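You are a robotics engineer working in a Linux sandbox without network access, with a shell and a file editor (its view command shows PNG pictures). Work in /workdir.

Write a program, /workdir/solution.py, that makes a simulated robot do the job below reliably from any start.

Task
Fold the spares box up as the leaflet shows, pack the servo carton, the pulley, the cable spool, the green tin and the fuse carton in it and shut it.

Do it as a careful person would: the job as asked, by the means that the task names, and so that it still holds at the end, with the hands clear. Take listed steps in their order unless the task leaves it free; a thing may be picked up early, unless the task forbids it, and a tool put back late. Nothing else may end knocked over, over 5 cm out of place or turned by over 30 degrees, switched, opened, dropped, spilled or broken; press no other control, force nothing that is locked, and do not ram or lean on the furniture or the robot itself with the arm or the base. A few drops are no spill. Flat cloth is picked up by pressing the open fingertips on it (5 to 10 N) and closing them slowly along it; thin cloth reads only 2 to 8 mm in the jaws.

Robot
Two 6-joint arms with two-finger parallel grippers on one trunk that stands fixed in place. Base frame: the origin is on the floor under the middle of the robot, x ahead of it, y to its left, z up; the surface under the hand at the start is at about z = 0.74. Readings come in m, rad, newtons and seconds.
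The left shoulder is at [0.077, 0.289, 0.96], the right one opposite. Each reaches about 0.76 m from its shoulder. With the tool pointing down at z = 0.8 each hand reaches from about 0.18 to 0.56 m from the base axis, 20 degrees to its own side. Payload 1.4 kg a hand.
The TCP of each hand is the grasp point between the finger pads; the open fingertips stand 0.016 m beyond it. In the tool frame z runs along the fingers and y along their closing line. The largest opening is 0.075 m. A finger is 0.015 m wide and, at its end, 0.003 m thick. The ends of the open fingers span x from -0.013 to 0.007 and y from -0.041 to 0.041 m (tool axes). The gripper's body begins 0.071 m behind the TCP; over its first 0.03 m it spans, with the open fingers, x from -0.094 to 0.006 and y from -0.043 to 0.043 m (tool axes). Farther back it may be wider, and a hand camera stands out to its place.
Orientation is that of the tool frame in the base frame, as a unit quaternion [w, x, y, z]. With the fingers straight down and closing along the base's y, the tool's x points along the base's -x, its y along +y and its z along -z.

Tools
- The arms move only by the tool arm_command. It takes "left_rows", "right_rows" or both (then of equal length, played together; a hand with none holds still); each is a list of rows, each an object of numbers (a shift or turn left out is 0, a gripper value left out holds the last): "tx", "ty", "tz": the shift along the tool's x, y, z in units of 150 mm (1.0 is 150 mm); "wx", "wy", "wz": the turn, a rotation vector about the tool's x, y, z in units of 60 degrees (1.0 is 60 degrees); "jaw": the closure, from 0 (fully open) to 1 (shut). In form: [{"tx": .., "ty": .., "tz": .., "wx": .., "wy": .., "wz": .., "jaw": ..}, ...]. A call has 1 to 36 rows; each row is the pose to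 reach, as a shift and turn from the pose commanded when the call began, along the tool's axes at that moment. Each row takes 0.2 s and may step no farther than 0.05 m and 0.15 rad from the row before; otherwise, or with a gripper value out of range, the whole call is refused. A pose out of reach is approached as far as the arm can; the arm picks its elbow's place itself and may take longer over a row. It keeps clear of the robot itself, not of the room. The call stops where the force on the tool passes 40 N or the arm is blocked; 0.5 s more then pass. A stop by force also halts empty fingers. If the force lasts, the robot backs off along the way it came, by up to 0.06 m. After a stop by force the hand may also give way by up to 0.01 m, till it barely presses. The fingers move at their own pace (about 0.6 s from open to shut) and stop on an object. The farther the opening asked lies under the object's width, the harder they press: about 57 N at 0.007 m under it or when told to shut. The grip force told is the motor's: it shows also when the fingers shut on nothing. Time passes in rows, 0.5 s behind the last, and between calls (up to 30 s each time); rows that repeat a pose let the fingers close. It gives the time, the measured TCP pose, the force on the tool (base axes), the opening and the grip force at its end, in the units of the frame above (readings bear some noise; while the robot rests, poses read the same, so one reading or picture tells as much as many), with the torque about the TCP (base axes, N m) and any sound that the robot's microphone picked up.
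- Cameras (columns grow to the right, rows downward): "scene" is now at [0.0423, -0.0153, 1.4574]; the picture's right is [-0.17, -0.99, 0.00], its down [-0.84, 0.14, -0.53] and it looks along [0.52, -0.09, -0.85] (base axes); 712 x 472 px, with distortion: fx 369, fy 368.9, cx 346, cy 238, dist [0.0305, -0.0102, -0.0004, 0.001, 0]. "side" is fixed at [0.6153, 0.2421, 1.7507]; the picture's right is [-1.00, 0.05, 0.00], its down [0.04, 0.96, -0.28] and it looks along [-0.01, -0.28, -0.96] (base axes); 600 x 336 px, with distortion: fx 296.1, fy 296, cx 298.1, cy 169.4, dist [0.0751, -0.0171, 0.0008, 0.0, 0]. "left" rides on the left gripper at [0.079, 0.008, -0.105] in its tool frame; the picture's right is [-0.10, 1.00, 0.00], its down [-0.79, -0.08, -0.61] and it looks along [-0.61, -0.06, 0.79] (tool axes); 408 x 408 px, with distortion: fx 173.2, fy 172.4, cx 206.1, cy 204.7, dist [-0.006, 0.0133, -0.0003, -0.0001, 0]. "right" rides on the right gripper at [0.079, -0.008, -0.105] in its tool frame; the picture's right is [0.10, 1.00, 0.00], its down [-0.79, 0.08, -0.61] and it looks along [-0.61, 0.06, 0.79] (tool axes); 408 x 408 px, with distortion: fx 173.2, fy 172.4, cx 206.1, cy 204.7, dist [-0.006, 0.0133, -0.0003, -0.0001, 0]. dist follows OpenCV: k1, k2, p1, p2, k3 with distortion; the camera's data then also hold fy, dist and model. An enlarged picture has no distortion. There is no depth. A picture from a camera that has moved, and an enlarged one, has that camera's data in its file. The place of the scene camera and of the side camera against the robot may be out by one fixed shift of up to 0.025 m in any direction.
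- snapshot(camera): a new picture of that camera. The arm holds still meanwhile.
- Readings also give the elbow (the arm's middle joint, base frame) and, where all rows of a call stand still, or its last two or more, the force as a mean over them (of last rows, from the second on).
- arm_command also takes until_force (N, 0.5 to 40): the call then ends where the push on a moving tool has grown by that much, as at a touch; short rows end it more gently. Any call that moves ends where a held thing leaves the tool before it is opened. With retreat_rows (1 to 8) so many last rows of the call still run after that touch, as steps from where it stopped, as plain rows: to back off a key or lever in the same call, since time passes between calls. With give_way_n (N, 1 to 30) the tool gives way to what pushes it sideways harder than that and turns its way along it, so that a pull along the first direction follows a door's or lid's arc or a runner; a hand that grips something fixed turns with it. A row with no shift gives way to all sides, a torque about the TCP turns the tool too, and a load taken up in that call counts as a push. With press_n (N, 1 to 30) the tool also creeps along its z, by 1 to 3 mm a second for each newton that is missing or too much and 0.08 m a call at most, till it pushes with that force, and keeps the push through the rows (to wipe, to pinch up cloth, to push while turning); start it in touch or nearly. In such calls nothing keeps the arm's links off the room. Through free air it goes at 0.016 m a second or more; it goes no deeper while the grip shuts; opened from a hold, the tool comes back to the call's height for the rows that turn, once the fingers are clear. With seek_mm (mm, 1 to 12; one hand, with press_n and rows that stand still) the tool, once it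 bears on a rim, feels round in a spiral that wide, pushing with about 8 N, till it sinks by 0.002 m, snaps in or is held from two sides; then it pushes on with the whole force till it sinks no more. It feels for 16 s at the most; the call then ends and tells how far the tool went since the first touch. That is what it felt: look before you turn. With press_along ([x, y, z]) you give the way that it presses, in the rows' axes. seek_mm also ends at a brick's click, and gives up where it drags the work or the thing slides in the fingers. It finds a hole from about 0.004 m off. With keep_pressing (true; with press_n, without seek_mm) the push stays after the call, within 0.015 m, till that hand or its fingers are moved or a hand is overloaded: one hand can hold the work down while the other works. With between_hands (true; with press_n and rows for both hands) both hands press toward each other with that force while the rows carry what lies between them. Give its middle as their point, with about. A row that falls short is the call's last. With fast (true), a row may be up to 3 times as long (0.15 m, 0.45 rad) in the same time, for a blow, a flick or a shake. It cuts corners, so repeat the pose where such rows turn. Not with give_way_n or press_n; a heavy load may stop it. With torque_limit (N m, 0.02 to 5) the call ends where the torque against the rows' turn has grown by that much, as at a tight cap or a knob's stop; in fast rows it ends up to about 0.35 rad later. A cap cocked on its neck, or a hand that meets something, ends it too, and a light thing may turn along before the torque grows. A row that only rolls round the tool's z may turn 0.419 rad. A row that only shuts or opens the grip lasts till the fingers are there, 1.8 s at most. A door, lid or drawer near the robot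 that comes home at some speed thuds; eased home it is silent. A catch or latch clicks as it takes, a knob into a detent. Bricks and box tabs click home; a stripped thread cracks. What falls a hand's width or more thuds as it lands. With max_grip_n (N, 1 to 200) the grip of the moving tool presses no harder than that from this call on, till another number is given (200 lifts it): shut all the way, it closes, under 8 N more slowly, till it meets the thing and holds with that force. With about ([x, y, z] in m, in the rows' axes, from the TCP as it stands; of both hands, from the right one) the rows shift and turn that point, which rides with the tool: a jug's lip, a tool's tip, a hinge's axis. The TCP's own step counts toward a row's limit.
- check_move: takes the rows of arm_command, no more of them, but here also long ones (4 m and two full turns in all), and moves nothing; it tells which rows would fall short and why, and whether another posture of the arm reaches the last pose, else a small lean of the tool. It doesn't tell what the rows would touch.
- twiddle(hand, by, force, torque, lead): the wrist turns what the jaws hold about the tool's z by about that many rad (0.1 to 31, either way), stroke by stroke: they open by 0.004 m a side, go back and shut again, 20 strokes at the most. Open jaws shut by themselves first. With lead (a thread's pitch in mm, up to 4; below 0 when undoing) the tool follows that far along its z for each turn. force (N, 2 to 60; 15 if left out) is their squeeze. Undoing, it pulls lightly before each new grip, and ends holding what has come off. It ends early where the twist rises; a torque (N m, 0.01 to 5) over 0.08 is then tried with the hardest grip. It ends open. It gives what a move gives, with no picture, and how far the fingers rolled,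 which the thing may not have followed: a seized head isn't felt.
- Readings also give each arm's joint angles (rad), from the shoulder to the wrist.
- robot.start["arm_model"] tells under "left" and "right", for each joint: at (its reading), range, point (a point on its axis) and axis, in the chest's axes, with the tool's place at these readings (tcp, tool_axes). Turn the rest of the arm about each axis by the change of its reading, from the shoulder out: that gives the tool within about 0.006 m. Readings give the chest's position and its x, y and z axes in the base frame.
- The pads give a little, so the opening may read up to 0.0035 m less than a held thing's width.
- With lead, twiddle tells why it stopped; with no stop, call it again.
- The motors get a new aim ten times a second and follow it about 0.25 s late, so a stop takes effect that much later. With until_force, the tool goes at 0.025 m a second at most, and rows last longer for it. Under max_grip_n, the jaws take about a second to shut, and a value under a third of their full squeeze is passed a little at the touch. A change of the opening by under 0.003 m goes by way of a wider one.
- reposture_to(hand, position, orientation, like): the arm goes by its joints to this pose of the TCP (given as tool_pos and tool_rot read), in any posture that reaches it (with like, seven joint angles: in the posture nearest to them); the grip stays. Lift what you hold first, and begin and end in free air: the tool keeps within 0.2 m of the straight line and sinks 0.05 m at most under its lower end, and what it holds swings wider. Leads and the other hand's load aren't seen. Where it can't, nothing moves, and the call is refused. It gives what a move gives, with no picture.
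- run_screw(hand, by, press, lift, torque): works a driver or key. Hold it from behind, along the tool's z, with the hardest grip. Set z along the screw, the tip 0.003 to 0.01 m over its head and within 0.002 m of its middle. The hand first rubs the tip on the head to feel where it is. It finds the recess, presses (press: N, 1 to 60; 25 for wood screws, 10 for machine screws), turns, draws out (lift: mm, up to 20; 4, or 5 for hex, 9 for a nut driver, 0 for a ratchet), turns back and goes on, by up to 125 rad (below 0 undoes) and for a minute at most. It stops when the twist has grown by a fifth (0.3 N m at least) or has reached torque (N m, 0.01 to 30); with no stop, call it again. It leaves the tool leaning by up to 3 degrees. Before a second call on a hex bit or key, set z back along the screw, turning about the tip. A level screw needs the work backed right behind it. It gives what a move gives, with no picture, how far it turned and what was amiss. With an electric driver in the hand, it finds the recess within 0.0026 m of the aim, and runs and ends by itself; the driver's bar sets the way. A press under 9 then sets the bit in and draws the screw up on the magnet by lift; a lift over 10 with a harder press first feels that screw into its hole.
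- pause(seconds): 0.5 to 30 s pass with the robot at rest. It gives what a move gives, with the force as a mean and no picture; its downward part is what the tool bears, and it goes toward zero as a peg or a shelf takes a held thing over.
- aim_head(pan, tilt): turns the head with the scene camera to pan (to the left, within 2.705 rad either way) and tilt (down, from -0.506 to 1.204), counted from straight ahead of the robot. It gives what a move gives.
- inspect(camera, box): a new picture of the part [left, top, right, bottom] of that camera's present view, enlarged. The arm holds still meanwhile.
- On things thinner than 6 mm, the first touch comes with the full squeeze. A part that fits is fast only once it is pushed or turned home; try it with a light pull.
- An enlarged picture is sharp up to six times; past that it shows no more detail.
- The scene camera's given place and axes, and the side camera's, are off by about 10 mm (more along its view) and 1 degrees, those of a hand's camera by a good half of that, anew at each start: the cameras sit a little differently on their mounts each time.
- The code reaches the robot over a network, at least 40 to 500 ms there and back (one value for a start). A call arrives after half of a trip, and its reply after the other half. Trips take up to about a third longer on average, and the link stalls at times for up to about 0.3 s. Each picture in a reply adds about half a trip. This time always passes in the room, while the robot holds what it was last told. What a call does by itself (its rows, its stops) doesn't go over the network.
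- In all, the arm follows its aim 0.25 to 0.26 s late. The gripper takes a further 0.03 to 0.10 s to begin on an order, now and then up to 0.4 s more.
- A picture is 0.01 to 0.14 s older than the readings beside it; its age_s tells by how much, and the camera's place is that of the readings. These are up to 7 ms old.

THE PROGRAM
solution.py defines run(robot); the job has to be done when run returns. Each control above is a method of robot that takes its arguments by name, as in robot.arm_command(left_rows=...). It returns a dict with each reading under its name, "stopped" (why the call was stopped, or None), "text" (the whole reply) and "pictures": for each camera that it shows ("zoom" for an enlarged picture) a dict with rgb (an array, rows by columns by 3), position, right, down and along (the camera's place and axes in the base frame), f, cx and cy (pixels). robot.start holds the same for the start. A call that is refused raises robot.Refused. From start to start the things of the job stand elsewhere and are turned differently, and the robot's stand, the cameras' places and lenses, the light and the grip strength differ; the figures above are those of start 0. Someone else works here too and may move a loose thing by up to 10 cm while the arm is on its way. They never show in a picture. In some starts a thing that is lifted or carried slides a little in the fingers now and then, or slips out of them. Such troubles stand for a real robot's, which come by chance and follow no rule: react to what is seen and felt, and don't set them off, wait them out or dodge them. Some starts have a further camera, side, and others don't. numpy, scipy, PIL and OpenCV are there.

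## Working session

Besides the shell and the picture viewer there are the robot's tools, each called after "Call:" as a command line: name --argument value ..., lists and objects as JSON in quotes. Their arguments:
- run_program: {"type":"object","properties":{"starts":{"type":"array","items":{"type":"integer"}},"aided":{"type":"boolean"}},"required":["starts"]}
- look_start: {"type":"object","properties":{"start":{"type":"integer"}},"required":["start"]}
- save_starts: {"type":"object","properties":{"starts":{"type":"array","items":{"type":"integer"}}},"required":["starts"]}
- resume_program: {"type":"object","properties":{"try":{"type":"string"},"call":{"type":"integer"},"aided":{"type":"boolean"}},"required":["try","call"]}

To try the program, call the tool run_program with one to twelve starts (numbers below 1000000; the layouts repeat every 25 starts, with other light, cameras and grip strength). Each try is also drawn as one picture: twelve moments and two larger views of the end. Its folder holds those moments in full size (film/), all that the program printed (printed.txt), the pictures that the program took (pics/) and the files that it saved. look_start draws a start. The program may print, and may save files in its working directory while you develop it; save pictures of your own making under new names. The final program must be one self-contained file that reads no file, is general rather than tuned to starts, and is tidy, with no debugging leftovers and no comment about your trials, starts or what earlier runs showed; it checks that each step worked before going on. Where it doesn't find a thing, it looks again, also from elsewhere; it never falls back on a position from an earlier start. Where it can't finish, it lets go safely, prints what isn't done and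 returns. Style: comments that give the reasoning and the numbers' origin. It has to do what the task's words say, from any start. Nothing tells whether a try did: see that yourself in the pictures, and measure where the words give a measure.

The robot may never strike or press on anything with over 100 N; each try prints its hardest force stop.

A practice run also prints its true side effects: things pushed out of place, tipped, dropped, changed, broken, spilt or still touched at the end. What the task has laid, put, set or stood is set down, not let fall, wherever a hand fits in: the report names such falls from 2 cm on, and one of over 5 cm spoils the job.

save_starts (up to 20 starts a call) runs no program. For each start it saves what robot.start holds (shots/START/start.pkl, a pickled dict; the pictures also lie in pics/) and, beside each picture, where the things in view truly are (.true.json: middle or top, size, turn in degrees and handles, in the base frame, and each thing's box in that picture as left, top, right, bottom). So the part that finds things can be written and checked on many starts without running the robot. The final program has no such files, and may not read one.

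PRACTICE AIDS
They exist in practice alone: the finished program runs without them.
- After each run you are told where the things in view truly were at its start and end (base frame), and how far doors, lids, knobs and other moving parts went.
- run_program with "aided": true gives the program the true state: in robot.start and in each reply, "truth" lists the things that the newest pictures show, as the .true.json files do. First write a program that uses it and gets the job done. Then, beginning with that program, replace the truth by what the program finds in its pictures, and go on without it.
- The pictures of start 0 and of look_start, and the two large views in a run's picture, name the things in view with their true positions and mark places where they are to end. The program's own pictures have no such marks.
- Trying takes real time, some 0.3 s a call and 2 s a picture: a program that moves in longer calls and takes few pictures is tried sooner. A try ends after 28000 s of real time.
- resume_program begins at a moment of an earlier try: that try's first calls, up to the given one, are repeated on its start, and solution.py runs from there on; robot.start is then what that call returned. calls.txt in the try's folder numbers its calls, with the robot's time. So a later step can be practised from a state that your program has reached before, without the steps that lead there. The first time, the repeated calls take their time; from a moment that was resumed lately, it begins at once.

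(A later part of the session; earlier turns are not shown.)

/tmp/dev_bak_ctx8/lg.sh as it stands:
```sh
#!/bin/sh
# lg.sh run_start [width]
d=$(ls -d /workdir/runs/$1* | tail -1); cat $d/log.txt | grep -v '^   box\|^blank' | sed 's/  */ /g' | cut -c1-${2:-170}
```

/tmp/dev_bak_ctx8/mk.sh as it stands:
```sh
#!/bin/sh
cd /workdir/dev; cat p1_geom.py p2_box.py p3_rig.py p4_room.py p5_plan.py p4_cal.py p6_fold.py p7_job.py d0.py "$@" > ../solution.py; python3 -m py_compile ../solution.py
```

```bash
cd /workdir/dev; ls; cat sm.sh lg.sh mk.sh; ./sm.sh 071 50 | head -150
```

```text
a.png
b.png
base.py
cal1.py
cal2.py
cal3.py
cal4.pkl
cal4.py
cal5.py
counter.txt
d0.py
dbg.py
e1.py
e2.py
e3.py
e4.py
e5.py
e6.py
e7.py
e8.py
ed.py
exp1.py
exp2.py
geo.py
kin.py
lg.sh
lib.py
lib_old.py
m0.png
m1.png
m18.png
m9.png
mk.sh
mm.py
mont.py
o1
o2
old
p1_geom.py
p2_box.py
p3_rig.py
p4_cal.py
p4_room.py
p5_plan.py
p6_fold.py
p6_lid.py
p6_things.py
p7_job.py
p8_pack.py
rect.png
rect.py
s3.py
s5.py
sim2.py
sim4.py
sm.sh
summ.py
t1.py
t10.py
t11.py
t12.py
t13.py
t14.py
t15.py
t16.py
t17.py
t18.py
t19.py
t2.py
t20.py
t21.py
t22.py
t23.py
t24.py
t25.py
t26.py
t27.py
t28.py
t29.py
t3.py
t30.py
t31.py
t32.py
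t33.py
t34.py
t35.py
t4.py
t5.py
t6.py
t7.py
t8.py
t9.py
t_ik.py
top.py
vis0.py
#!/bin/sh
# one line per try of a run
for d in /workdir/runs/$1_*; do echo "$(basename $d): $(grep '^==\|^FAILED\|^CRASH\|Failed\|Error\|^place\|^DONE' $d/log.txt | sed 's/^== //; s/ cost .* t / t/; s/) (.*/)/; s/left /L/; s/right /R/; s/ left / l/; s/ right / r/' | cut -c1-${2:-70} | tr '\n' '|')"; done
#!/bin/sh
# lg.sh run_start [width] [from pattern]
cat /workdir/runs/$1/log.txt | grep -v '!! miss\|^   box\|^blank\|^  File\|^    [a-z]' | sed 's/  */ /g' | awk "/${3:-.}/{p=1} p" | cut -c1-${2:-170}
#!/bin/sh
cd /workdir/dev; cat p1_geom.py p2_box.py p3_rig.py p4_room.py p5_plan.py p4_cal.py p6_fold.py p6_lid.py p6_things.py p7_job.py p8_pack.py d0.py "$@" > ../solution.py; python3 -m py_compile ../solution.py
071_start26: place (278 -245 -144)|Lside R17 t114|place (400 -140 -140)|Rside r21 t259|Rback ear r17 t396|place (320 -220 120)|Rfront ear L19 t525|Lfront ear R17 t557|Lback ear R17 t605|place (400 -140 -140)|top R20 t691|place (360 -100 -160)|front L8 t762|back R24 t900|place (320 -140 -160)|Rwing r21 t966|flap R21 t1062|place (320 -340 -20)|Lwing R22 t1150|floor R22 t1249|place (440 -300 140)|draw L22 (-78 -45 0)|cable spool R16 t1361|fuse carton R21 t1407|servo carton R22 t1443|green tin R18 t1475|pulley R24 t1511|draw L22 (75 40 0)|FAILED no hand can get at the lid |place (400 -140 160)|lid R20 t1644|FAILED the lid's flap would not go in lf=67 l=70 b|lid R19 t1764|FAILED the lid does not stay shut lf=64 l=49 bw=66|place (320 -260 0)|FAILED the box does not look as it should lf=67 l=|place (360 -140 0)|lid L19 t1962|FAILED the lid does not stay shut l=35 bw=43 box (|lid L14 t2055|FAILED the box does not look as it should lf=54 l=|CRASH e 3073, in run|    raise Failed('the box does not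 look as it shou|<run_path>.Failed: the box does not look as it sho|
071_start27: place (306 -229 -134)|Lside R18 t111|place (400 -300 140)|Rside r20 t250|place (360 -180 -140)|Rback ear r19 t409|Lfront ear l17 t454|FAILED the Lfront ear jammed |Lback ear R14 t515|place (360 -260 140)|Rfront ear L20 t637|place (360 -180 -140)|Lfront ear l16 t718|place (320 -300 0)|top R18 t812|place (360 -220 140)|front L14 t906|FAILED the tabs did not click home rfe=90 lfe=90 w|place (400 -180 160)|front L13 t1019|back R19 t1121|place (320 -140 -160)|Rwing r20 t1187|flap R19 t1264|place (320 -340 -20)|Lwing R20 t1361|floor R21 t1442|place (320 -140 -180)|draw L20 (-52 30 0)|green tin L16 t1572|cable spool R14 t1612|fuse carton R21 t1646|pulley L22 t1676|servo carton R24 t1709|draw L24 (50 -25 0)|lid R18 t1798|DONE|
071_start29: Rside r16 t103|place (440 -220 40)|Lside R23 t276|Lfront ear R19 t397|Rback ear L17 t468|Lback ear R16 t525|FAILED the Lback ear sprang back |Lback ear R15 t601|place (400 -220 160)|Rfront ear L19 t715|top R21 t751|place (360 -100 -160)|FAILED no hand can get at the front ls=82|place (360 -100 -160)|front L11 t912|place (320 -140 -160)|back R21 t1086|flap R23 t1132|Rwing r21 t1235|place (400 -60 160)|Lwing R20 t1377|floor R25 t1462|place (320 -180 -180)|draw L19 (-145 39 0)|fuse carton R19 t1576|pulley L20 t1629|green tin L20 t1664|cable spool R12 t1697|servo carton R23 t1740|draw L22 (135 -35 0)|lid R22 t1824|DONE|
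071_start31: Lside R5 t103|place (360 -260 120)|Rside r17 t296|place (360 60 160)|Rfront ear L21 t434|Lfront ear l18 t474|Lback ear R14 t531|place (360 -140 -160)|Rback ear r19 t637|top R16 t675|place (360 20 -40)|front R20 t855|place (320 -180 -160)|back R20 t1024|Rwing r19 t1068|flap R18 t1159|place (520 -340 40)|Lwing R18 t1264|floor R21 t1373|place (360 -340 160)|draw R24 (-174 -47 0)|fuse carton R11 t1484|green tin R17 t1526|cable spool R13 t1566|servo carton R24 t1604|pulley R23 t1645|draw R25 (170 40 0)|place (400 -220 160)|lid R21 t1746|DONE|
071_start33: Rside r7 t93|place (440 -300 40)|Lside R19 t238|Lfront ear R18 t339|Lback ear R14 t401|place (440 -260 160)|Rfront ear L19 t516|place (400 -180 -140)|Rback ear r19 t601|top R18 t649|place (360 -220 140)|front L13 t752|back R19 t836|place (320 -220 -160)|Rwing r20 t904|flap R19 t1009|place (360 -340 -20)|Lwing R19 t1139|floor R25 t1235|place (360 -220 -180)|draw L23 (-104 -60 0)|cable spool R13 t1351|servo carton L15 t1397|pulley R21 t1432|fuse carton R21 t1467|green tin R22 t1497|draw L23 (100 60 0)|lid R20 t1587|DONE|
071_start34: Rside r20 t92|place (480 -220 -20)|Lside R18 t236|Lfront ear R14 t347|place (440 -140 -180)|Rfront ear L19 t497|Rback ear r19 t532|Lback ear R16 t583|place (440 -340 0)|top R18 t690|place (400 -100 -140)|front L18 t797|place (520 -20 140)|back L17 t924|flap R18 t964|Lwing R20 t1029|place (520 -60 160)|Rwing r20 t1146|floor R23 t1233|place (400 20 -180)|cable spool L21 t1300|pulley L22 t1336|fuse carton L21 t1372|green tin L16 t1400|servo carton L24 t1429|lid R20 t1469|FAILED the lid's flap would not go in lf=65 l=74 b|place (400 -20 -160)|lid R20 t1633|FAILED the lid's flap would not go in lf=80 l=78 b|lid R15 t1764|FAILED a hand was stopped at the lid l=44 bw=62 rb|place (400 -20 -180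)|lid R21 t1875|FAILED the box does not look as it should lf=70 l=|place (400 -220 20)|lid L12 t2025|FAILED the lid does not stay shut lf=63 l=33 lbe=9|FAILED no hand can get at the lid bw=37 rbe=94|CRASH Traceback (most recent call last):|    raise Failed(f'no hand can get at the {self.mo|<run_path>.Failed: no hand can get at the lid|
071_start35: Rside r23 t86|place (440 -220 40)|Lside R25 t248|Lfront ear R19 t389|Rback ear L17 t455|Lback ear R17 t513|place (360 -100 140)|Rfront ear L21 t615|top L19 t648|front L16 t719|place (320 -340 -20)|back R22 t880|Lwing R25 t923|flap R25 t1005|Rwing r16 t1078|floor R23 t1178|place (360 -100 -180)|draw L17 (-150 0 0)|cable spool L17 t1308|fuse carton L17 t1342|green tin L18 t1373|pulley L22 t1404|servo carton L21 t1436|draw L19 (145 5 0)|lid R23 t1516|DONE|
071_start36: place (361 -186 -134)|Lside R15 t117|place (400 -140 -140)|Rside r22 t279|Rback ear r18 t389|Lfront ear l16 t460|place (400 -220 160)|Rfront ear L20 t568|FAILED the Rfront ear sprang back |Rfront ear L19 t622|Lback ear R17 t669|top R20 t712|place (360 -140 -140)|front L18 t810|place (320 -140 -160)|back R22 t934|Rwing r22 t976|flap R22 t1099|place (320 -300 -20)|Lwing R21 t1197|floor R21 t1279|place (320 -300 -180)|draw R21 (-203 -54 0)|fuse carton R21 t1404|FAILED the fuse carton is not where it was |place (320 -300 -180)|fuse carton R19 t1494|FAILED the fuse carton is not where it was |place (320 -300 -180)|fuse carton R18 t1575|FAILED the fuse carton is not where it was |place (320 -300 -180)|fuse carton R17 t1660|FAILED the fuse carton is not where it was |place (320 -300 -180)|fuse carton R15 t1744|green tin R19 t1774|cable spool R11 t1806|servo carton R23 t1845|pulley R25 t1878|draw R21 (200 50 0)|place (360 -260 -180)|lid R21 t1986|DONE|
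071_start39: Rside r15 t102|place (440 -220 40)|Lside R24 t250|FAILED the Lside would not fold box (480 -156 742 |Lside R20 t472|Lfront ear R19 t579|Rback ear L18 t651|Lback ear R16 t713|place (360 -100 140)|Rfront ear L21 t828|place (400 -60 -140)|top R21 t917|front L19 t992|back R25 t1102|place (320 -180 -160)|Rwing r24 t1179|flap R24 t1284|place (400 -20 160)|Lwing R24 t1400|floor R24 t1507|place (400 -20 160)|draw L25 (-26 -15 0)|cable spool L18 t1623|fuse carton L20 t1665|green tin L19 t1700|pulley L22 t1738|servo carton L23 t1777|draw L24 (20 10 0)|lid R23 t1844|DONE|
071_start40: Lside R19 t98|place (440 -220 -140)|Rside r21 t239|Rback ear r17 t337|place (360 -140 140)|Rfront ear L21 t464|Lback ear R17 t500|place (400 -300 0)|Lfront ear R20 t608|top R21 t650|place (400 -100 -140)|front L22 t762|back R24 t862|place (320 -180 -160)|Rwing r23 t935|flap R23 t1042|place (400 -60 160)|Lwing R20 t1152|floor R25 t1235|FAILED the box would not stand level |place (320 -60 -180)|cable spool L22 t1325|fuse carton L23 t1367|green tin L19 t1406|servo carton L20 t1439|pulley L21 t1479|lid R23 t1524|DONE|
071_start41: Rside L18 t112|Lside l18 t208|Lback ear l19 t299|place (360 -20 20)|Lfront ear R21 t423|Rback ear L18 t469|Rfront ear r17 t524|top R21 t578|place (440 20 -40)|front R21 t716|FAILED the tabs did not click home rfe=90 lfe=90 w|front R16 t861|back L25 t954|FAILED the back wall would not stay bent |back L22 t1010|place (440 60 160)|flap R25 t1110|Rwing r22 t1177|Lwing R17 t1286|floor L24 t1392|place (440 60 160)|fuse carton L22 t1474|cable spool L22 t1528|green tin L23 t1580|servo carton L25 t1626|pulley L23 t1662|lid R23 t1707|DONE|
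071_start42: Rside L11 t92|place (440 -60 -20)|Lside R21 t253|Lback ear l19 t346|FAILED the Lback ear jammed |Lfront ear R18 t407|Rfront ear r18 t473|Lback ear l17 t529|place (400 100 -140)|Rback ear r20 t632|top L19 t671|front L17 t724|back R15 t823|place (440 60 160)|Lwing R23 t898|flap R22 t1011|place (480 60 160)|Rwing r24 t1100|floor L25 t1191|place (440 60 160)|fuse carton L21 t1260|green tin L19 t1291|cable spool L14 t1334|servo carton L24 t1365|pulley L19 t1399|lid R21 t1438|DONE|
```

```bash
cd /workdir/dev; cat p7_job.py
```

```text
# ---------------------------------------------------------------- the job

# A step that scores this much is done where the box stands.
EASY = 14.0
# How often one move may fail before the job is given up.
PATIENCE = 5


class Job:
    def __init__(self, rig):
        self.rig, self.angles = rig, {}
        self.box = self.room = self.scene = None
        self.done, self.failures, self.move, self.rolled = set(), {}, None, False
        # Where the things were last seen, and where those that are packed stand in the box.
        self.things, self.packed = {}, {}
        # The tray's pose now and before it was drawn nearer.
        self.tray, self.home, self.drawn = None, None, False

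    # ------------------------------------------------------------ looking

    def look_round(self):
        """Finds the blank, calibrates the arms and the scene camera on it, and maps the room."""
        rig = self.rig
        rig.take(rig.robot.aim_head(pan=0.0, tilt=1.0))
        pictures = [rig.picture('scene')]
        rig.play({hand: [Key(parked(hand), 75)] for hand in SIDE}, step=40, hold=1)
        camera, why = pictures[0].told, 'the blank is not in view'
        for _ in range(4):
            pictures.append(rig.picture('scene'))
            before = find_blank(pictures[-1], camera)
            if before is None:
                continue
            box = camera @ inverse(before.camera)
            box = on_table(*box[:2, 3], yaw_of(box))
            # Till the camera is calibrated, things may stand 35 mm from where they seem to.
            self.room = Room(pictures, camera, box, doubt=35)
            try:
                self.box = calibrate(rig, self.room, box, pictures)
            except Failed as failure:
                why = str(failure)
                log('FAILED', why)
                self.park()
                continue
            pictures.append(rig.picture('scene'))
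            after = fit_box(pictures[-1], before.camera, spread(25, 1.5), widest=5)
            corners = [pictures[-1].flat(apply(inverse(fit.camera), RIM[::100])) for fit in (before, after)]
            if after.share > 0.7 and np.abs(corners[0] - corners[1]).max() < 2.5:
                self.scene = self.box @ after.camera
                self.room = Room(pictures, self.scene, self.box)
                self.tray = self.room.tray
                return
            why = 'the blank was moved meanwhile'
            log('FAILED', why)
        raise Failed(why)

    def fit(self, hand, doubt, guesses=({},)):
        """Lays the model over what a hand camera sees, from the best of these guesses at the creases in doubt."""
        camera, picture = self.rig[hand].camera, self.rig.picture(hand)
        doubt = {**{k: 6.0 for k, a in self.angles.items() if a and a != 90}, **doubt}
        # The things' colours would be taken for those of card and table.
        for name, T in self.packed.items():
            picture.hide(apply(inverse(camera) @ self.box @ T, THINGS[name].corners(CARD)))
        if self.rig[hand].load is not None:
            picture.hide(apply(inverse(camera) @ self.rig[hand].at, self.rig[hand].load))

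        def best_fit(box):
            guess = inverse(box) @ camera
            cov = level_play(guess, 8, 3) + spread(1.0, 0.4)
            return max((fit_box(picture, guess, cov, {**self.angles, **more}, doubt, widest=14) for more in guesses), key=lambda fit: fit.count)

        fit = best_fit(self.box)
        if fit.share < 0.75:
            box = search_box(picture, camera, {**self.angles, **guesses[0]}, self.box)
            fit = max(fit, fit if box is None else best_fit(box), key=lambda fit: fit.count)
        log('   fit', hand, fit.count, round(fit.share, 2), *[f"{''.join(w[0] for w in k.split())}{fit.angles[k]:.0f}({fit.doubt[k]:.0f})" for k in doubt if fit.doubt[k] < 0.8 * doubt[k]])
        return fit

    def refresh(self, hand, doubt=None, guesses=({},)):
        """Measures the box's place, and the creases in doubt, from the hand camera as it stands."""
        arm, key, fit = self.rig[hand], self.rig[hand].key, self.fit(hand, doubt or {}, guesses)
        # From close by, little of the outline may stand out against the table; from higher up there is more.
        if not fit.good:
            self.rise(hand, arm.at[2, 3] - TABLE_Z + 90)
            fit = self.fit(hand, doubt or {}, guesses)
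            if not fit.good:
                raise Failed('the box does not look as it should')
        # Keep the spot under the fingers exact when the pose is laid flat on the table.
        seen = arm.camera @ inverse(fit.camera)
        spot = apply(inverse(seen), [*arm.at[:2, 3], TABLE_Z])
        self.box = on_table(*(arm.at[:3, 3] - rot(UP, yaw_of(seen)) @ spot)[:2], yaw_of(seen))
        log('   box', self.box[:2, 3], round(yaw_of(self.box), 1))
        if arm.key is not key:
            self.rig.move(hand, key, hold=1)
        return fit

    def view(self, spot, distance, sights=(-UP,)):
        """Brings a hand camera to look at a spot (in the box frame); returns that hand."""
        ways = Ways(viewpoints(np.asarray(spot, float), distance, np.array(sights)), box_points(self.angles, also=self.shapes()))
        choice = choose(self.rig, self.room, self.box, ways)
        if choice is None:
            raise Failed('no hand can get a view there')
        self.park(other(choice.hand))
        self.go(choice.hand, choice.way.keys[0].within(self.box))
        return choice.hand

    def shapes(self):
        """The shapes that the box may spring or fall into at this stage, its last known one first."""
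        if 'lid' in self.angles:
            shapes = [{'back': back, 'lid': lid} for back, lid in ((33, 0), (50, 25), (53, 50), (70, 70), (85, 85), (88, 92))]
        elif 'back' in self.angles:
            shapes = [{'floor': floor, 'back': back} for floor, back in ((33, 0), (42, 0), (0, 33), (15, 18), (0, 15), (0, 0))]
        elif 'top' in self.angles and 'front' not in self.done:
            bends = ((0, 25, 0), (15, 28, 0), (38, 28, 0)) + ((52, 45, 8), (52, 52, 45), (52, 48, 63), (89, 76, 104)) * self.rolled
            shapes = [dict(zip(('front', 'top', 'inner'), bend)) for bend in bends]
        else:
            shapes = []
        return [{**self.angles, **shape} for shape in [{}, *shapes]]

    def relocate(self):
        """Finds the box with the scene camera, and measures it anew from above."""
        picture = self.rig.picture('scene')
        for near in (self.box, None):
            found = []
            for shape in self.shapes():
                box = search_box(picture, self.scene, shape, near)
                if box is not None:
                    guess = inverse(box) @ self.scene
                    found.append((fit_box(picture, guess, level_play(guess, 8, 3) + spread(1.0, 0.2), shape, widest=5).count, box, shape))
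            if found:
                _, self.box, self.angles = max(found, key=lambda match: match[0])
                try:
                    return self.measure(self.view([0, 50, 0], 330))
                except Failed:
                    self.park()
        raise Failed('the box cannot be found')

    def measure(self, hand):
        """Measures every crease that is free to move and can be made out."""
        self.measure_shape(hand)
        doubt = {name: 15.0 for name, angle in self.angles.items() if angle != 90 and name in (*SIDES, *EARS, *TUCKS)}
        fit = self.refresh(hand, doubt)
        self.angles.update({name: max(0.0, fit.angles[name]) for name in doubt if fit.doubt[name] < 4})

    def measure_shape(self, hand):
        """Finds out which of its possible shapes the box is in."""
        shapes = self.shapes()
        names = [name for name in ('front', 'top', 'inner', 'floor', 'back', 'lid') if len({shape.get(name) for shape in shapes}) > 1]
        fit = self.refresh(hand, dict.fromkeys(names, 10), shapes)
        self.angles.update({name: max(0.0, fit.angles.get(name, 0)) for name in names})
        if 'floor' in names:
            # Either the tray stands tipped or the lid is in the air.
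            bend = max(fit.angles['floor'] + fit.angles['back'], 0)
            self.angles.update({'floor': bend, 'back': 0} if self.angles['floor'] > 20 else {'floor': 0, 'back': bend})

    def check_tipped(self, hand):
        self.measure_shape(hand)
        if not self.angles['floor']:
            raise Failed('the tray has fallen back')

    # ------------------------------------------------------------ getting about

    def go(self, hand, key):
        walls, back = box_points(self.angles), inverse(np.eye(4) if self.box is None else self.box)
        travel(self.rig, self.room, hand, key, lambda points: walls.query(apply(back, points))[0])

    def park(self, *hands):
        for hand in hands or SIDE:
            if np.abs(gap(self.rig[hand].key.T, parked(hand))[:3]).max() > 10:
                self.go(hand, Key(parked(hand)))

    def rise(self, hand, height):
        """Lifts a hand to this height over the table. An arm at full stretch can do so only if it draws in as well."""
        arm = self.rig[hand]
        inwards, lift = unit((shoulder(hand) - arm.at[:3, 3]) * [1, 1, 0]), TABLE_Z + height - arm.at[2, 3]
        ends = [pose(inwards * mm + UP * lift * part) @ arm.at for part in (1, 0.6, 0.3) for mm in range(0, 61, 10)]
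        if lift > 5:
            self.rig.move(hand, max(ends, key=lambda T: min(0.03, arm.model.slack(arm.model.joints_for(T)))), step=12, hold=1)

    def clear(self):
        """Lets go of whatever the hands touch, lifts them off the work and parks them."""
        for hand, arm in self.rig.arms.items():
            if arm.load is not None:
                self.put_aside(hand)
            arm.trim, low = np.zeros(6), arm.at[2, 3] < TABLE_Z + 110
            self.rig.move(hand, *[Key(arm.at, min(75.0, arm.width + 25 * low) if arm.width > 1 else 0)] * 3)
            # The lid reaches up to 140 mm when it lifts off the table.
            self.rise(hand, 150 if 'back' in self.angles else 110)
            if arm.adrift:
                self.rig.jump(hand, arm.key.T)
        self.park()

    def take_hold(self, hand, key, grip=200):
        """Comes down to a key in the box frame, and either grips the wall there or presses on the card."""
        rig, key = self.rig, key.within(self.box)
        rig.move(hand, key.raised(40), key.raised(8), key.raised(0), step=14)
        if key.jaw == ASTRIDE:
            rig.grip(hand, 0, 5, max_grip_n=grip)
        # In some postures the joints' friction reads as 20 N and trips the force stop; a lighter press has to do then.
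        for part in (1, 0.75, 0.55):
            stopped = rig.move(hand, Key(key.T, 0 if key.jaw == ASTRIDE else key.jaw, key.load[:3] * part), step=14, hold=1)
            T(self, hand, 'holds')
            if not stopped:
                return
        raise Failed(f'the {hand} hand could not take hold of the box')

    def let_go(self, hand, jaw, rise=70):
        key = self.rig[hand].key.raised(0)
        self.rig.move(hand, key, *[key.with_jaw(jaw)] * 3, key.raised(rise).with_jaw(jaw), hold=1)

    def look_again(self, hand, planned, doubt):
        fit = self.refresh(hand, doubt)
        if np.linalg.norm(apply(self.box, RIM[::100]) - apply(planned, RIM[::100]), axis=1).max() > 45:
            raise Failed('the box is not where it was')
        return fit

    def begin(self, choice, doubt=None):
        """Brings the hand over its work and looks at it, with the other one parked or holding the box."""
        hand, helper, planned = choice.hand, other(choice.hand), self.box
        if choice.helps:
            self.park(hand)
            self.go(helper, choice.helps[0].keys[0].within(self.box))
            self.look_again(helper, planned, doubt)
            self.take_hold(helper, choice.helps[0].keys[1])
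        else:
            self.park(helper)
        self.go(hand, choice.way.keys[0].within(self.box))
        return self.look_again(hand, planned, doubt)

    def end(self, choice):
        self.let_go(other(choice.hand), choice.helps[0].keys[1].jaw)

    def slide(self, path):
        """Drags the box along these poses, taking a new grip where an arm's range ends."""
        rig, grips = self.rig, slide_grips(self.angles, (0, -15, 15, -30, 30), (0, -30, 30))
        while len(path) > 1:
            best = None
            for hand, arm in rig.arms.items():
                margins = np.minimum.accumulate(grips.margins(arm.model, self.room, path))
                values = np.where(margins >= TIGHT, margins - grips.cost + 4 * np.arange(len(path))[:, None], -np.inf)
                values[0], values[-1] = -np.inf, values[-1] + 8
                end, way = np.unravel_index(values.argmax(), values.shape)
                if values[end, way] > (best.score if best else -np.inf):
                    best, last = Choice(values[end, way], hand, grips.ways[way]), end
            if best is None:
                raise Failed('no hand can slide the box on')
            hand, key = best.hand, best.way.keys[1]
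            self.begin(best)
            self.take_hold(hand, key, 40)
            # The table's friction is 0.4 of the press.
            drag = -0.4 * key.load[2] * unit(path[last][:3, 3] - path[0][:3, 3] + 1e-6)
            if rig.move(hand, *[Key(box @ key.T, None, key.load[:3] + drag) for box in path[1:last + 1]], step=12, turn=4, hold=1):
                raise Failed('the box would not slide')
            T(self, hand, f'slid {last}/{len(path) - 1}')
            self.box, path = path[last], path[last:]
            rig.move(hand, Key(rig[hand].at))
            self.let_go(hand, key.jaw)
            (self.check_tipped if self.angles.get('floor') else self.refresh)(hand)

    def pending(self):
        """The moves that are left, in the leaflet's order; those of one group may go in any order."""
        done, tipped_up = self.done, self.angles.get('floor', 0) > 0
        tucks = [name for name in TUCKS if name not in done]
        groups = [[name for name in group if name not in done] for group in (SIDES, EARS, ['top'], ['front'])]
        # Wings and flap are folded while the tray stands tipped and the lid lies on the table.
        groups += [['back'] * bool(tucks and not tipped_up), tucks, ['floor'] * bool(tucks or tipped_up)]
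        groups += [[name for name in group if name not in done] for group in (['things'], THINGS, ['count'], ['tray'], ['lid'])]
        return [group for group in groups if group]

    def next_move(self):
        """The easiest of the next moves and how to do it; the box is slid to a better place first if that helps."""
        names, *later = self.pending()
        steps = {name: self.packing(name) if name in THINGS else plan_step(name, self.angles) for name in names}
        for name, step in steps.items():
            step.shuffled(self.failures.get(name, 0))

        def easiest():
            choices = {name: step.choose(self.rig, self.room, self.box) for name, step in steps.items()}
< truncated lines 280-347 >
...  self.pack(name, choice)
        elif name == 'top':
            self.crease(name, choice, 50.4, 22)
        else:
            {'front': self.front, 'back': self.back, 'floor': self.lay_down, 'lid': self.shut}[name](choice)

    # ------------------------------------------------------------ folding

    def stroke(self, hand, s, length, rest, tilts):
        """Lifts a flap from its rest by tilting the hand. Returns the hand's tilt, or None if it was stopped."""
        rig, arm, press = self.rig, self.rig[hand], s.press

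        def span(tilt):
            rise = min(length, s.inset * sin(max(tilt, 0)) + length * sin(rest))
            return s.inset * cos(tilt) + max(1.5, math.sqrt(length ** 2 - rise ** 2))

        # The jaws take up their slack under a light press, since tips that slide under load trip the
        # force stop. The squeeze acts against the pinning tip's friction, about half of the press.
        reach, shove = span(0), press / 4 if rest < 15 else 0
        if (rig.move(hand, s.key(-3, 75, press=0, above=8), s.key(-3, 75, press=0, above=3), s.key(-3, 75, press=0),
                     *[s.key(-3, 75, press=6)] * 2, *[s.key(-3, reach, reach - 2, press=6)] * 4, s.key(-3, reach, reach - 2, press=press / 1.5),
                     *[s.key(-3, reach, reach - 2, shove=shove)] * 2, *[s.key(-3, reach, reach - 9, shove=shove)] * 2,
                     step=14, max_grip_n=0.46 * press + shove / 2)):
            T(self, hand, 'stopped')
            return None
        short = min(0.0, arm.width + 1.5 - span(0))
        stopped = rig.move(hand, *[s.key(t, span(t), span(t) + short - 9, shove=shove) for t in tilts])
        T(self, hand, f'stroke {span(tilts[-1]):.0f}')
        return None if stopped else tilts[-1]

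    def press_over(self, hand, s, bend):
        """Presses a standing flap over, with the inner tip far enough in for the flap's edge to pass."""
        rig = self.rig
        angles = np.linspace(90, bend, 6)
        if not rig.move(hand, s.key(0, 75, press=0, above=8), s.key(0, 75, press=0), *[s.key(0, 75, press=10)] * 2,
                        *[s.over(a, min(s.press, a / 7)) for a in angles], step=3, turn=4, hold=1, max_grip_n=20):
            rig.pause(SET)
        T(self, hand, f'over {bend:.0f}')
        rig.move(hand, s.over(120, 10), s.over(90, 8), s.key(10, 75, press=4), step=6)

    def crease(self, name, choice, length, least, bend=None):
        """Folds a flap that lies on the table till it rests at 'least' degrees or more.

        With a bend, it is stood up and then pressed over that far at least once; a bend of 0 only stands it up.
        """
        rig, hand, s = self.rig, choice.hand, choice.way.straddle
        creases = {name: 15, 'inner': 10} if name == 'top' else {name: 15}
        self.angles.setdefault(name, 0.0)
        up, closing = bend is not None, 22 if name == 'flap' else 34
        fit, presses, best = self.begin(choice, creases), 0, 0
        for _ in range(14):
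            self.angles.update({k: max(0.0, fit.angles[k]) for k in creases})
            rest = self.angles[name] + 0.87 * self.angles['inner'] if name == 'top' else self.angles[name]
            log('  rest', round(rest), changes(rig.reply))
            # Pressing it over again adds less each time, so the demand eases.
            if rest >= least - 2 * max(presses - 1, 0) and (presses or not bend):
                return
            if presses > 2 and rest < best + 1.5:
                break
            best = max(best, rest)
            if bend and rest > 50:
                s = s.moved(min(1.45 * length, 71 - length * cos(rest)), self.box)
                rig.move(hand, s.key(0, 75, press=0, above=55), s.key(0, 75, press=0, above=20))
                self.press_over(hand, s, bend)
                self.angles[name], presses = bend * KEPT, presses + 1
            else:
                s = s.moved(min(68.5 - length * cos(rest), 75 - length), self.box)
                rig.move(hand, s.key(-3, 75, press=0, above=20))
                # While the flap is flat, only the pad's last 3 mm bear on it, so that stroke is short. The
                # wall top shares its bend with the inner wall, and needs a long one to keep any of it.
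                tilts = (0, 3, 6, 10, 14, 18) if rest < 6 else (2, 8, 13, 19, 25, 30)
                tilt = self.stroke(hand, s, length, rest, tilts if up else (*tilts, tilts[-1] / 2 + 18, 37)) or 0
                if not tilt:
                    s.press = 19.0
                self.angles[name] = min(rest + 15, 45) if up else self.angles[name] + 8
                # Under about 25 degrees of rest, closing the jaws only drags the box along.
                if up and tilt and rest > 22 and not rig.move(hand, s.closed(min(30, closing)), s.closed(closing), step=3, hold=2):
                    self.angles[name] = 60
                if tilt and (self.angles[name] == 60 or not up):
                    rig.pause(SET / 2)
                    T(self, hand, 'held')
                rig.move(hand, s.key(tilt, 75, press=8), s.key(tilt / 3, 75, press=0, above=3))
            rig.move(hand, s.key(0, 75, press=0, above=70), hold=1)
            fit = self.refresh(hand, creases, [{}, {name: rest}])
            if fit.angles.get('floor', 0) < self.angles.get('floor', 0) - 10:
                self.check_tipped(hand)
        raise Failed(f'the {name} would not fold')

    def ear(self, name, choice):
        rig, hand, side = self.rig, choice.hand, PANELS[name][0]
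        self.angles.setdefault(name, 0.0)
        self.angles[side] = min(self.begin(choice).angles[side], 89)
        keys = [key.within(self.box) for key in ear_keys(name, self.angles[side], choice.way.lean, choice.way.rolls, 10)[0]]
        stopped = rig.move(hand, keys[0].raised(50), *keys, hold=1)
        T(self, hand, 'bent')
        if stopped or rig[hand].lag > 18:
            raise Failed(f'the {name} jammed')
        rig.settle(hand, within=2.5)
        rig.pause(SET)
        T(self, hand, 'held')
        rig.move(hand, keys[9].raised(0), keys[8].raised(0), keys[8].raised(60), hold=1)
        self.end(choice)
        fit = self.refresh(hand, {name: 15}, [{name: angle} for angle in (88, 45, 0)])
        T(self, hand, 'left')
        # An ear that is well in hardly shows against the card behind it.
        self.angles[name] = fit.angles[name] if fit.doubt[name] < 5 else 88
        if self.angles[name] < 65:
            raise Failed(f'the {name} sprang back')

    def front(self, choice):
        """Raises the front wall, rolls its top and the inner wall over the ears, and gets the tabs into their slots."""
        self.begin(choice)
        for _ in range(3):
            if self.angles.get('front', 0) < 27:
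                self.raise_front(choice.hand, choice.way.shape)
        if self.angles['front'] < 27:
            raise Failed('the front wall would not stay up')
        clicks = self.rig.clicks
        self.roll_front(choice.hand, choice.way.shape)
        locked = self.lock_front(choice, clicks + 2)
        if not locked:
            raise Failed('the tabs did not click home')
        self.angles.update(LEAVES['front'])

    def raise_front(self, hand, shape):
        rig, keys = self.rig, [key.within(self.box) for key in front_keys(RAISE, *shape)]
        rig.move(hand, keys[0].raised(50), keys[0], step=12, hold=1, max_grip_n=200)
        rig.settle(hand)
        if rig.move(hand, *keys[1:], step=6, hold=1):
            raise Failed('the front wall would not rise')
        T(self, hand, 'lift')
        rig.pause(SET / 2)
        start = front_keys(ROLL, *shape)[0].within(self.box)
        rig.move(hand, *[key.raised(0).with_jaw(30) for key in keys[-2:3:-1]], keys[4].raised(50).with_jaw(30), start.raised(40), hold=1)
        self.measure_shape(hand)
        T(self, hand, 'lifted')

    def astride(self, shape, z, opening, press=0.0):
        return front_keys([(-71 + opening / 2, z, 0, -press, 0, opening)], *shape)[0].within(self.box)

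    def roll_front(self, hand, shape):
        """Ends with the doubled wall between the fingers, near its foot."""
        rig, arm = self.rig, self.rig[hand]
        keys = [key.within(self.box) for key in front_keys(roll_path(self.angles), *shape)]
        rig.move(hand, keys[0].raised(40), keys[0], step=12, hold=1, max_grip_n=200)
        rig.settle(hand)
        self.rolled = True
        for k, key in enumerate(keys[1:-3]):
            if rig.move(hand, key, step=8, hold=1):
                raise Failed('the front wall would not roll')
            tab(self, hand, f'key {k + 1}')
        for _ in range(7):
            rig.move(hand, *keys[-3:-1], step=6, hold=1)
            height = arm.at[2, 3] - TABLE_Z
            tab(self, hand, 'down')
            # High up, a squeeze bends the inner wall down, so that the hand gets lower next time. Low down,
            # the tabs scrape over the floor, and they jam there unless the hand rises as it closes.
            rig.move(hand, self.astride(shape, min(height - 4, 38) if height > 25 else max(height + 8, 15), 10), step=3, hold=2)
            tab(self, hand, 'closed')
            if height <= 25 and arm.width < 15:
                return
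            rig.move(hand, keys[-3].raised(height - 31), step=6)
        raise Failed('the inner wall would not go down')

    def lock_front(self, choice, clicks):
        """Squeezes the doubled wall till both tabs have clicked, if need be with the other hand pressing on its top."""
        rig, hand, helper, shape = self.rig, choice.hand, other(choice.hand), choice.way.shape

        # A squeeze draws the tabs over their slots, but its friction keeps them from sinking; so it is eased in turns.
        def squeeze(*forces):
            for force in forces:
                if rig.clicks < clicks:
                    rig.move(hand, self.astride(shape, 13, 10, 5).with_jaw(0 if force else 13), step=3, hold=6, max_grip_n=force or 200)
                    tab(self, hand, f'SQUEEZE {force}')

        squeeze(0, 20)
        self.end(choice)
        if rig.clicks < clicks:
            self.box = pose(self.box[:3, 1] * (self.box[:3, 1] @ (rig[hand].at - rig[hand].key.T)[:3, 3])) @ self.box
            above, key = (key.within(self.box) for key in choice.helps[1].keys)
            self.go(helper, above)
            rig.move(helper, key.raised(12), hold=1)
            rig.settle(helper)
            rig.move(helper, key.raised(2), *[key.raised(0).towards(key, part) for part in (0.3, 0.6, 1)], step=4, hold=4)
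            tab(self, helper, 'PRESSED')
            squeeze(0, 24, 0, 36, 0, 200, 0)
            rig.move(helper, key.raised(0), above, hold=1)
        rig.grip(hand, 0, 4, max_grip_n=20)
        above = Key(rig[hand].at).raised(TABLE_Z + 62 - rig[hand].at[2, 3])
        for jaw in (13, ASTRIDE):
            rig.grip(hand, jaw, 2, max_grip_n=200)
        rig.move(hand, above.with_jaw(ASTRIDE), hold=1)
        if rig.clicks >= clicks:
            # The tabs click while the wall top still slopes by 10 degrees. The squeeze has shown just where
            # the wall is, so the same fingers can press on the top's inner edge till it is level.
            above = Key(pose(2.5 * self.box[:3, 1]) @ above.T, 0)
            top = above.raised(5 * abs(sin(shape[2])) - 14)
            rig.move(hand, *[above] * 4, hold=1)
            rig.settle(hand)
            rig.move(hand, top.raised(2), *[Key(top.T, 0, -force * UP) for force in (5, 10, 15)], step=4, hold=8)
            tab(self, hand, 'LEVEL')
            rig.move(hand, top, above)
        rig.move(hand, above.raised(25), hold=1)
        tab(self, hand, 'left')
        return rig.clicks >= clicks

    def tip(self, choice):
        """Takes the tray through some angles by a side wall. It may turn in the pinch; then it is put back."""
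        rig, hand, G, turns = self.rig, choice.hand, choice.way.G, choice.way.turns
        self.begin(choice)
        key = tipping(G, turns[0]).with_jaw(30).within(self.box)
        rig.move(hand, key.raised(50), key.raised(0), hold=1)
        rig.settle(hand, within=2.5)
        rig.grip(hand, 0, 6, max_grip_n=200)
        for start, deg in zip(turns, turns[1:]) if rig[hand].width > 1 else ():
            rig.move(hand, *[tipping(G, a).within(self.box) for a in np.linspace(start, deg, 9)[1:]], turn=5, hold=1)
            T(self, hand, f'tipped {deg}')
            self.angles.update({'floor': deg, 'back': 0})
            if deg == max(turns):
                rig.pause(SET)
            elif deg > start:
                fit = self.fit(hand, {'floor': 10}, [{'floor': deg * part} for part in (1, 0.6, 0.2)])
                if fit.angles['floor'] + 3 * fit.doubt['floor'] < deg - 8:
                    rig.move(hand, *[tipping(G, a).within(self.box) for a in np.linspace(deg, deg - fit.angles['floor'], 4)], turn=5)
                    break
        self.let_go(hand, 30)
        self.angles.setdefault('back', 0.0)
        self.measure_shape(hand)
        T(self, hand, 'left')

    def back(self, choice):
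        """Bends the back wall's crease by tipping the tray up. It stays tipped, with the lid flat on the table."""
        self.tip(choice)
        if not self.angles['floor']:
            raise Failed('the back wall would not stay bent')

    def lay_down(self, choice):
        self.tip(choice)
        if self.angles['floor']:
            raise Failed('the box would not stand level')

    def shut(self, choice):
        """Swings the lid over, tucks its flap in and presses it home, and then looks whether it stays."""
        rig, rear, front = self.rig, choice.hand, other(choice.hand)
        log('shut', ints(10 * choice.way.R[:, 1]), ints(10 * choice.way.R[:, 2]), ints(10 * choice.helps[0].R[:, 1]), ints(10 * choice.helps[0].R[:, 2]), {k: round(self.angles.get(k, 0)) for k in ('back', 'lid', 'flap')})
        self.angles.setdefault('lid', 0.0)
        # From behind the lid there is little to see, so only the front hand looks.
        self.park(front)
        self.go(rear, choice.way.keys[0].within(self.box))
        self.go(front, choice.helps[0].keys[0].within(self.box))
        fit = self.look_again(front, self.box, {'back': 10, 'lid': 5})
        self.angles.update({name: max(0.0, fit.angles[name]) for name in ('back', 'lid')})
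        hands = LidHands(rig, self.box, rear, choice.way.R, choice.helps[0].R)
        hands.j = self
        rows = swing_rows(self.angles['back'], self.angles['lid'])
        if self.angles['back'] + self.angles['lid'] <= AJAR:
            self.angles.update(back=53, lid=50)
            hands.swing(rows)
            hands.tuck()
        hands.press_home()
        self.angles.update(back=88, lid=92)
        # From the side, a lid that gapes by 2 degrees stands out against the table.
        self.measure_shape(self.view([0, -40, 40], 290, [rot(EY, deg) @ -UP for deg in (-42, 42)]))
        if self.angles['back'] + self.angles['lid'] < 175:
            raise Failed('the lid does not stay shut')
```

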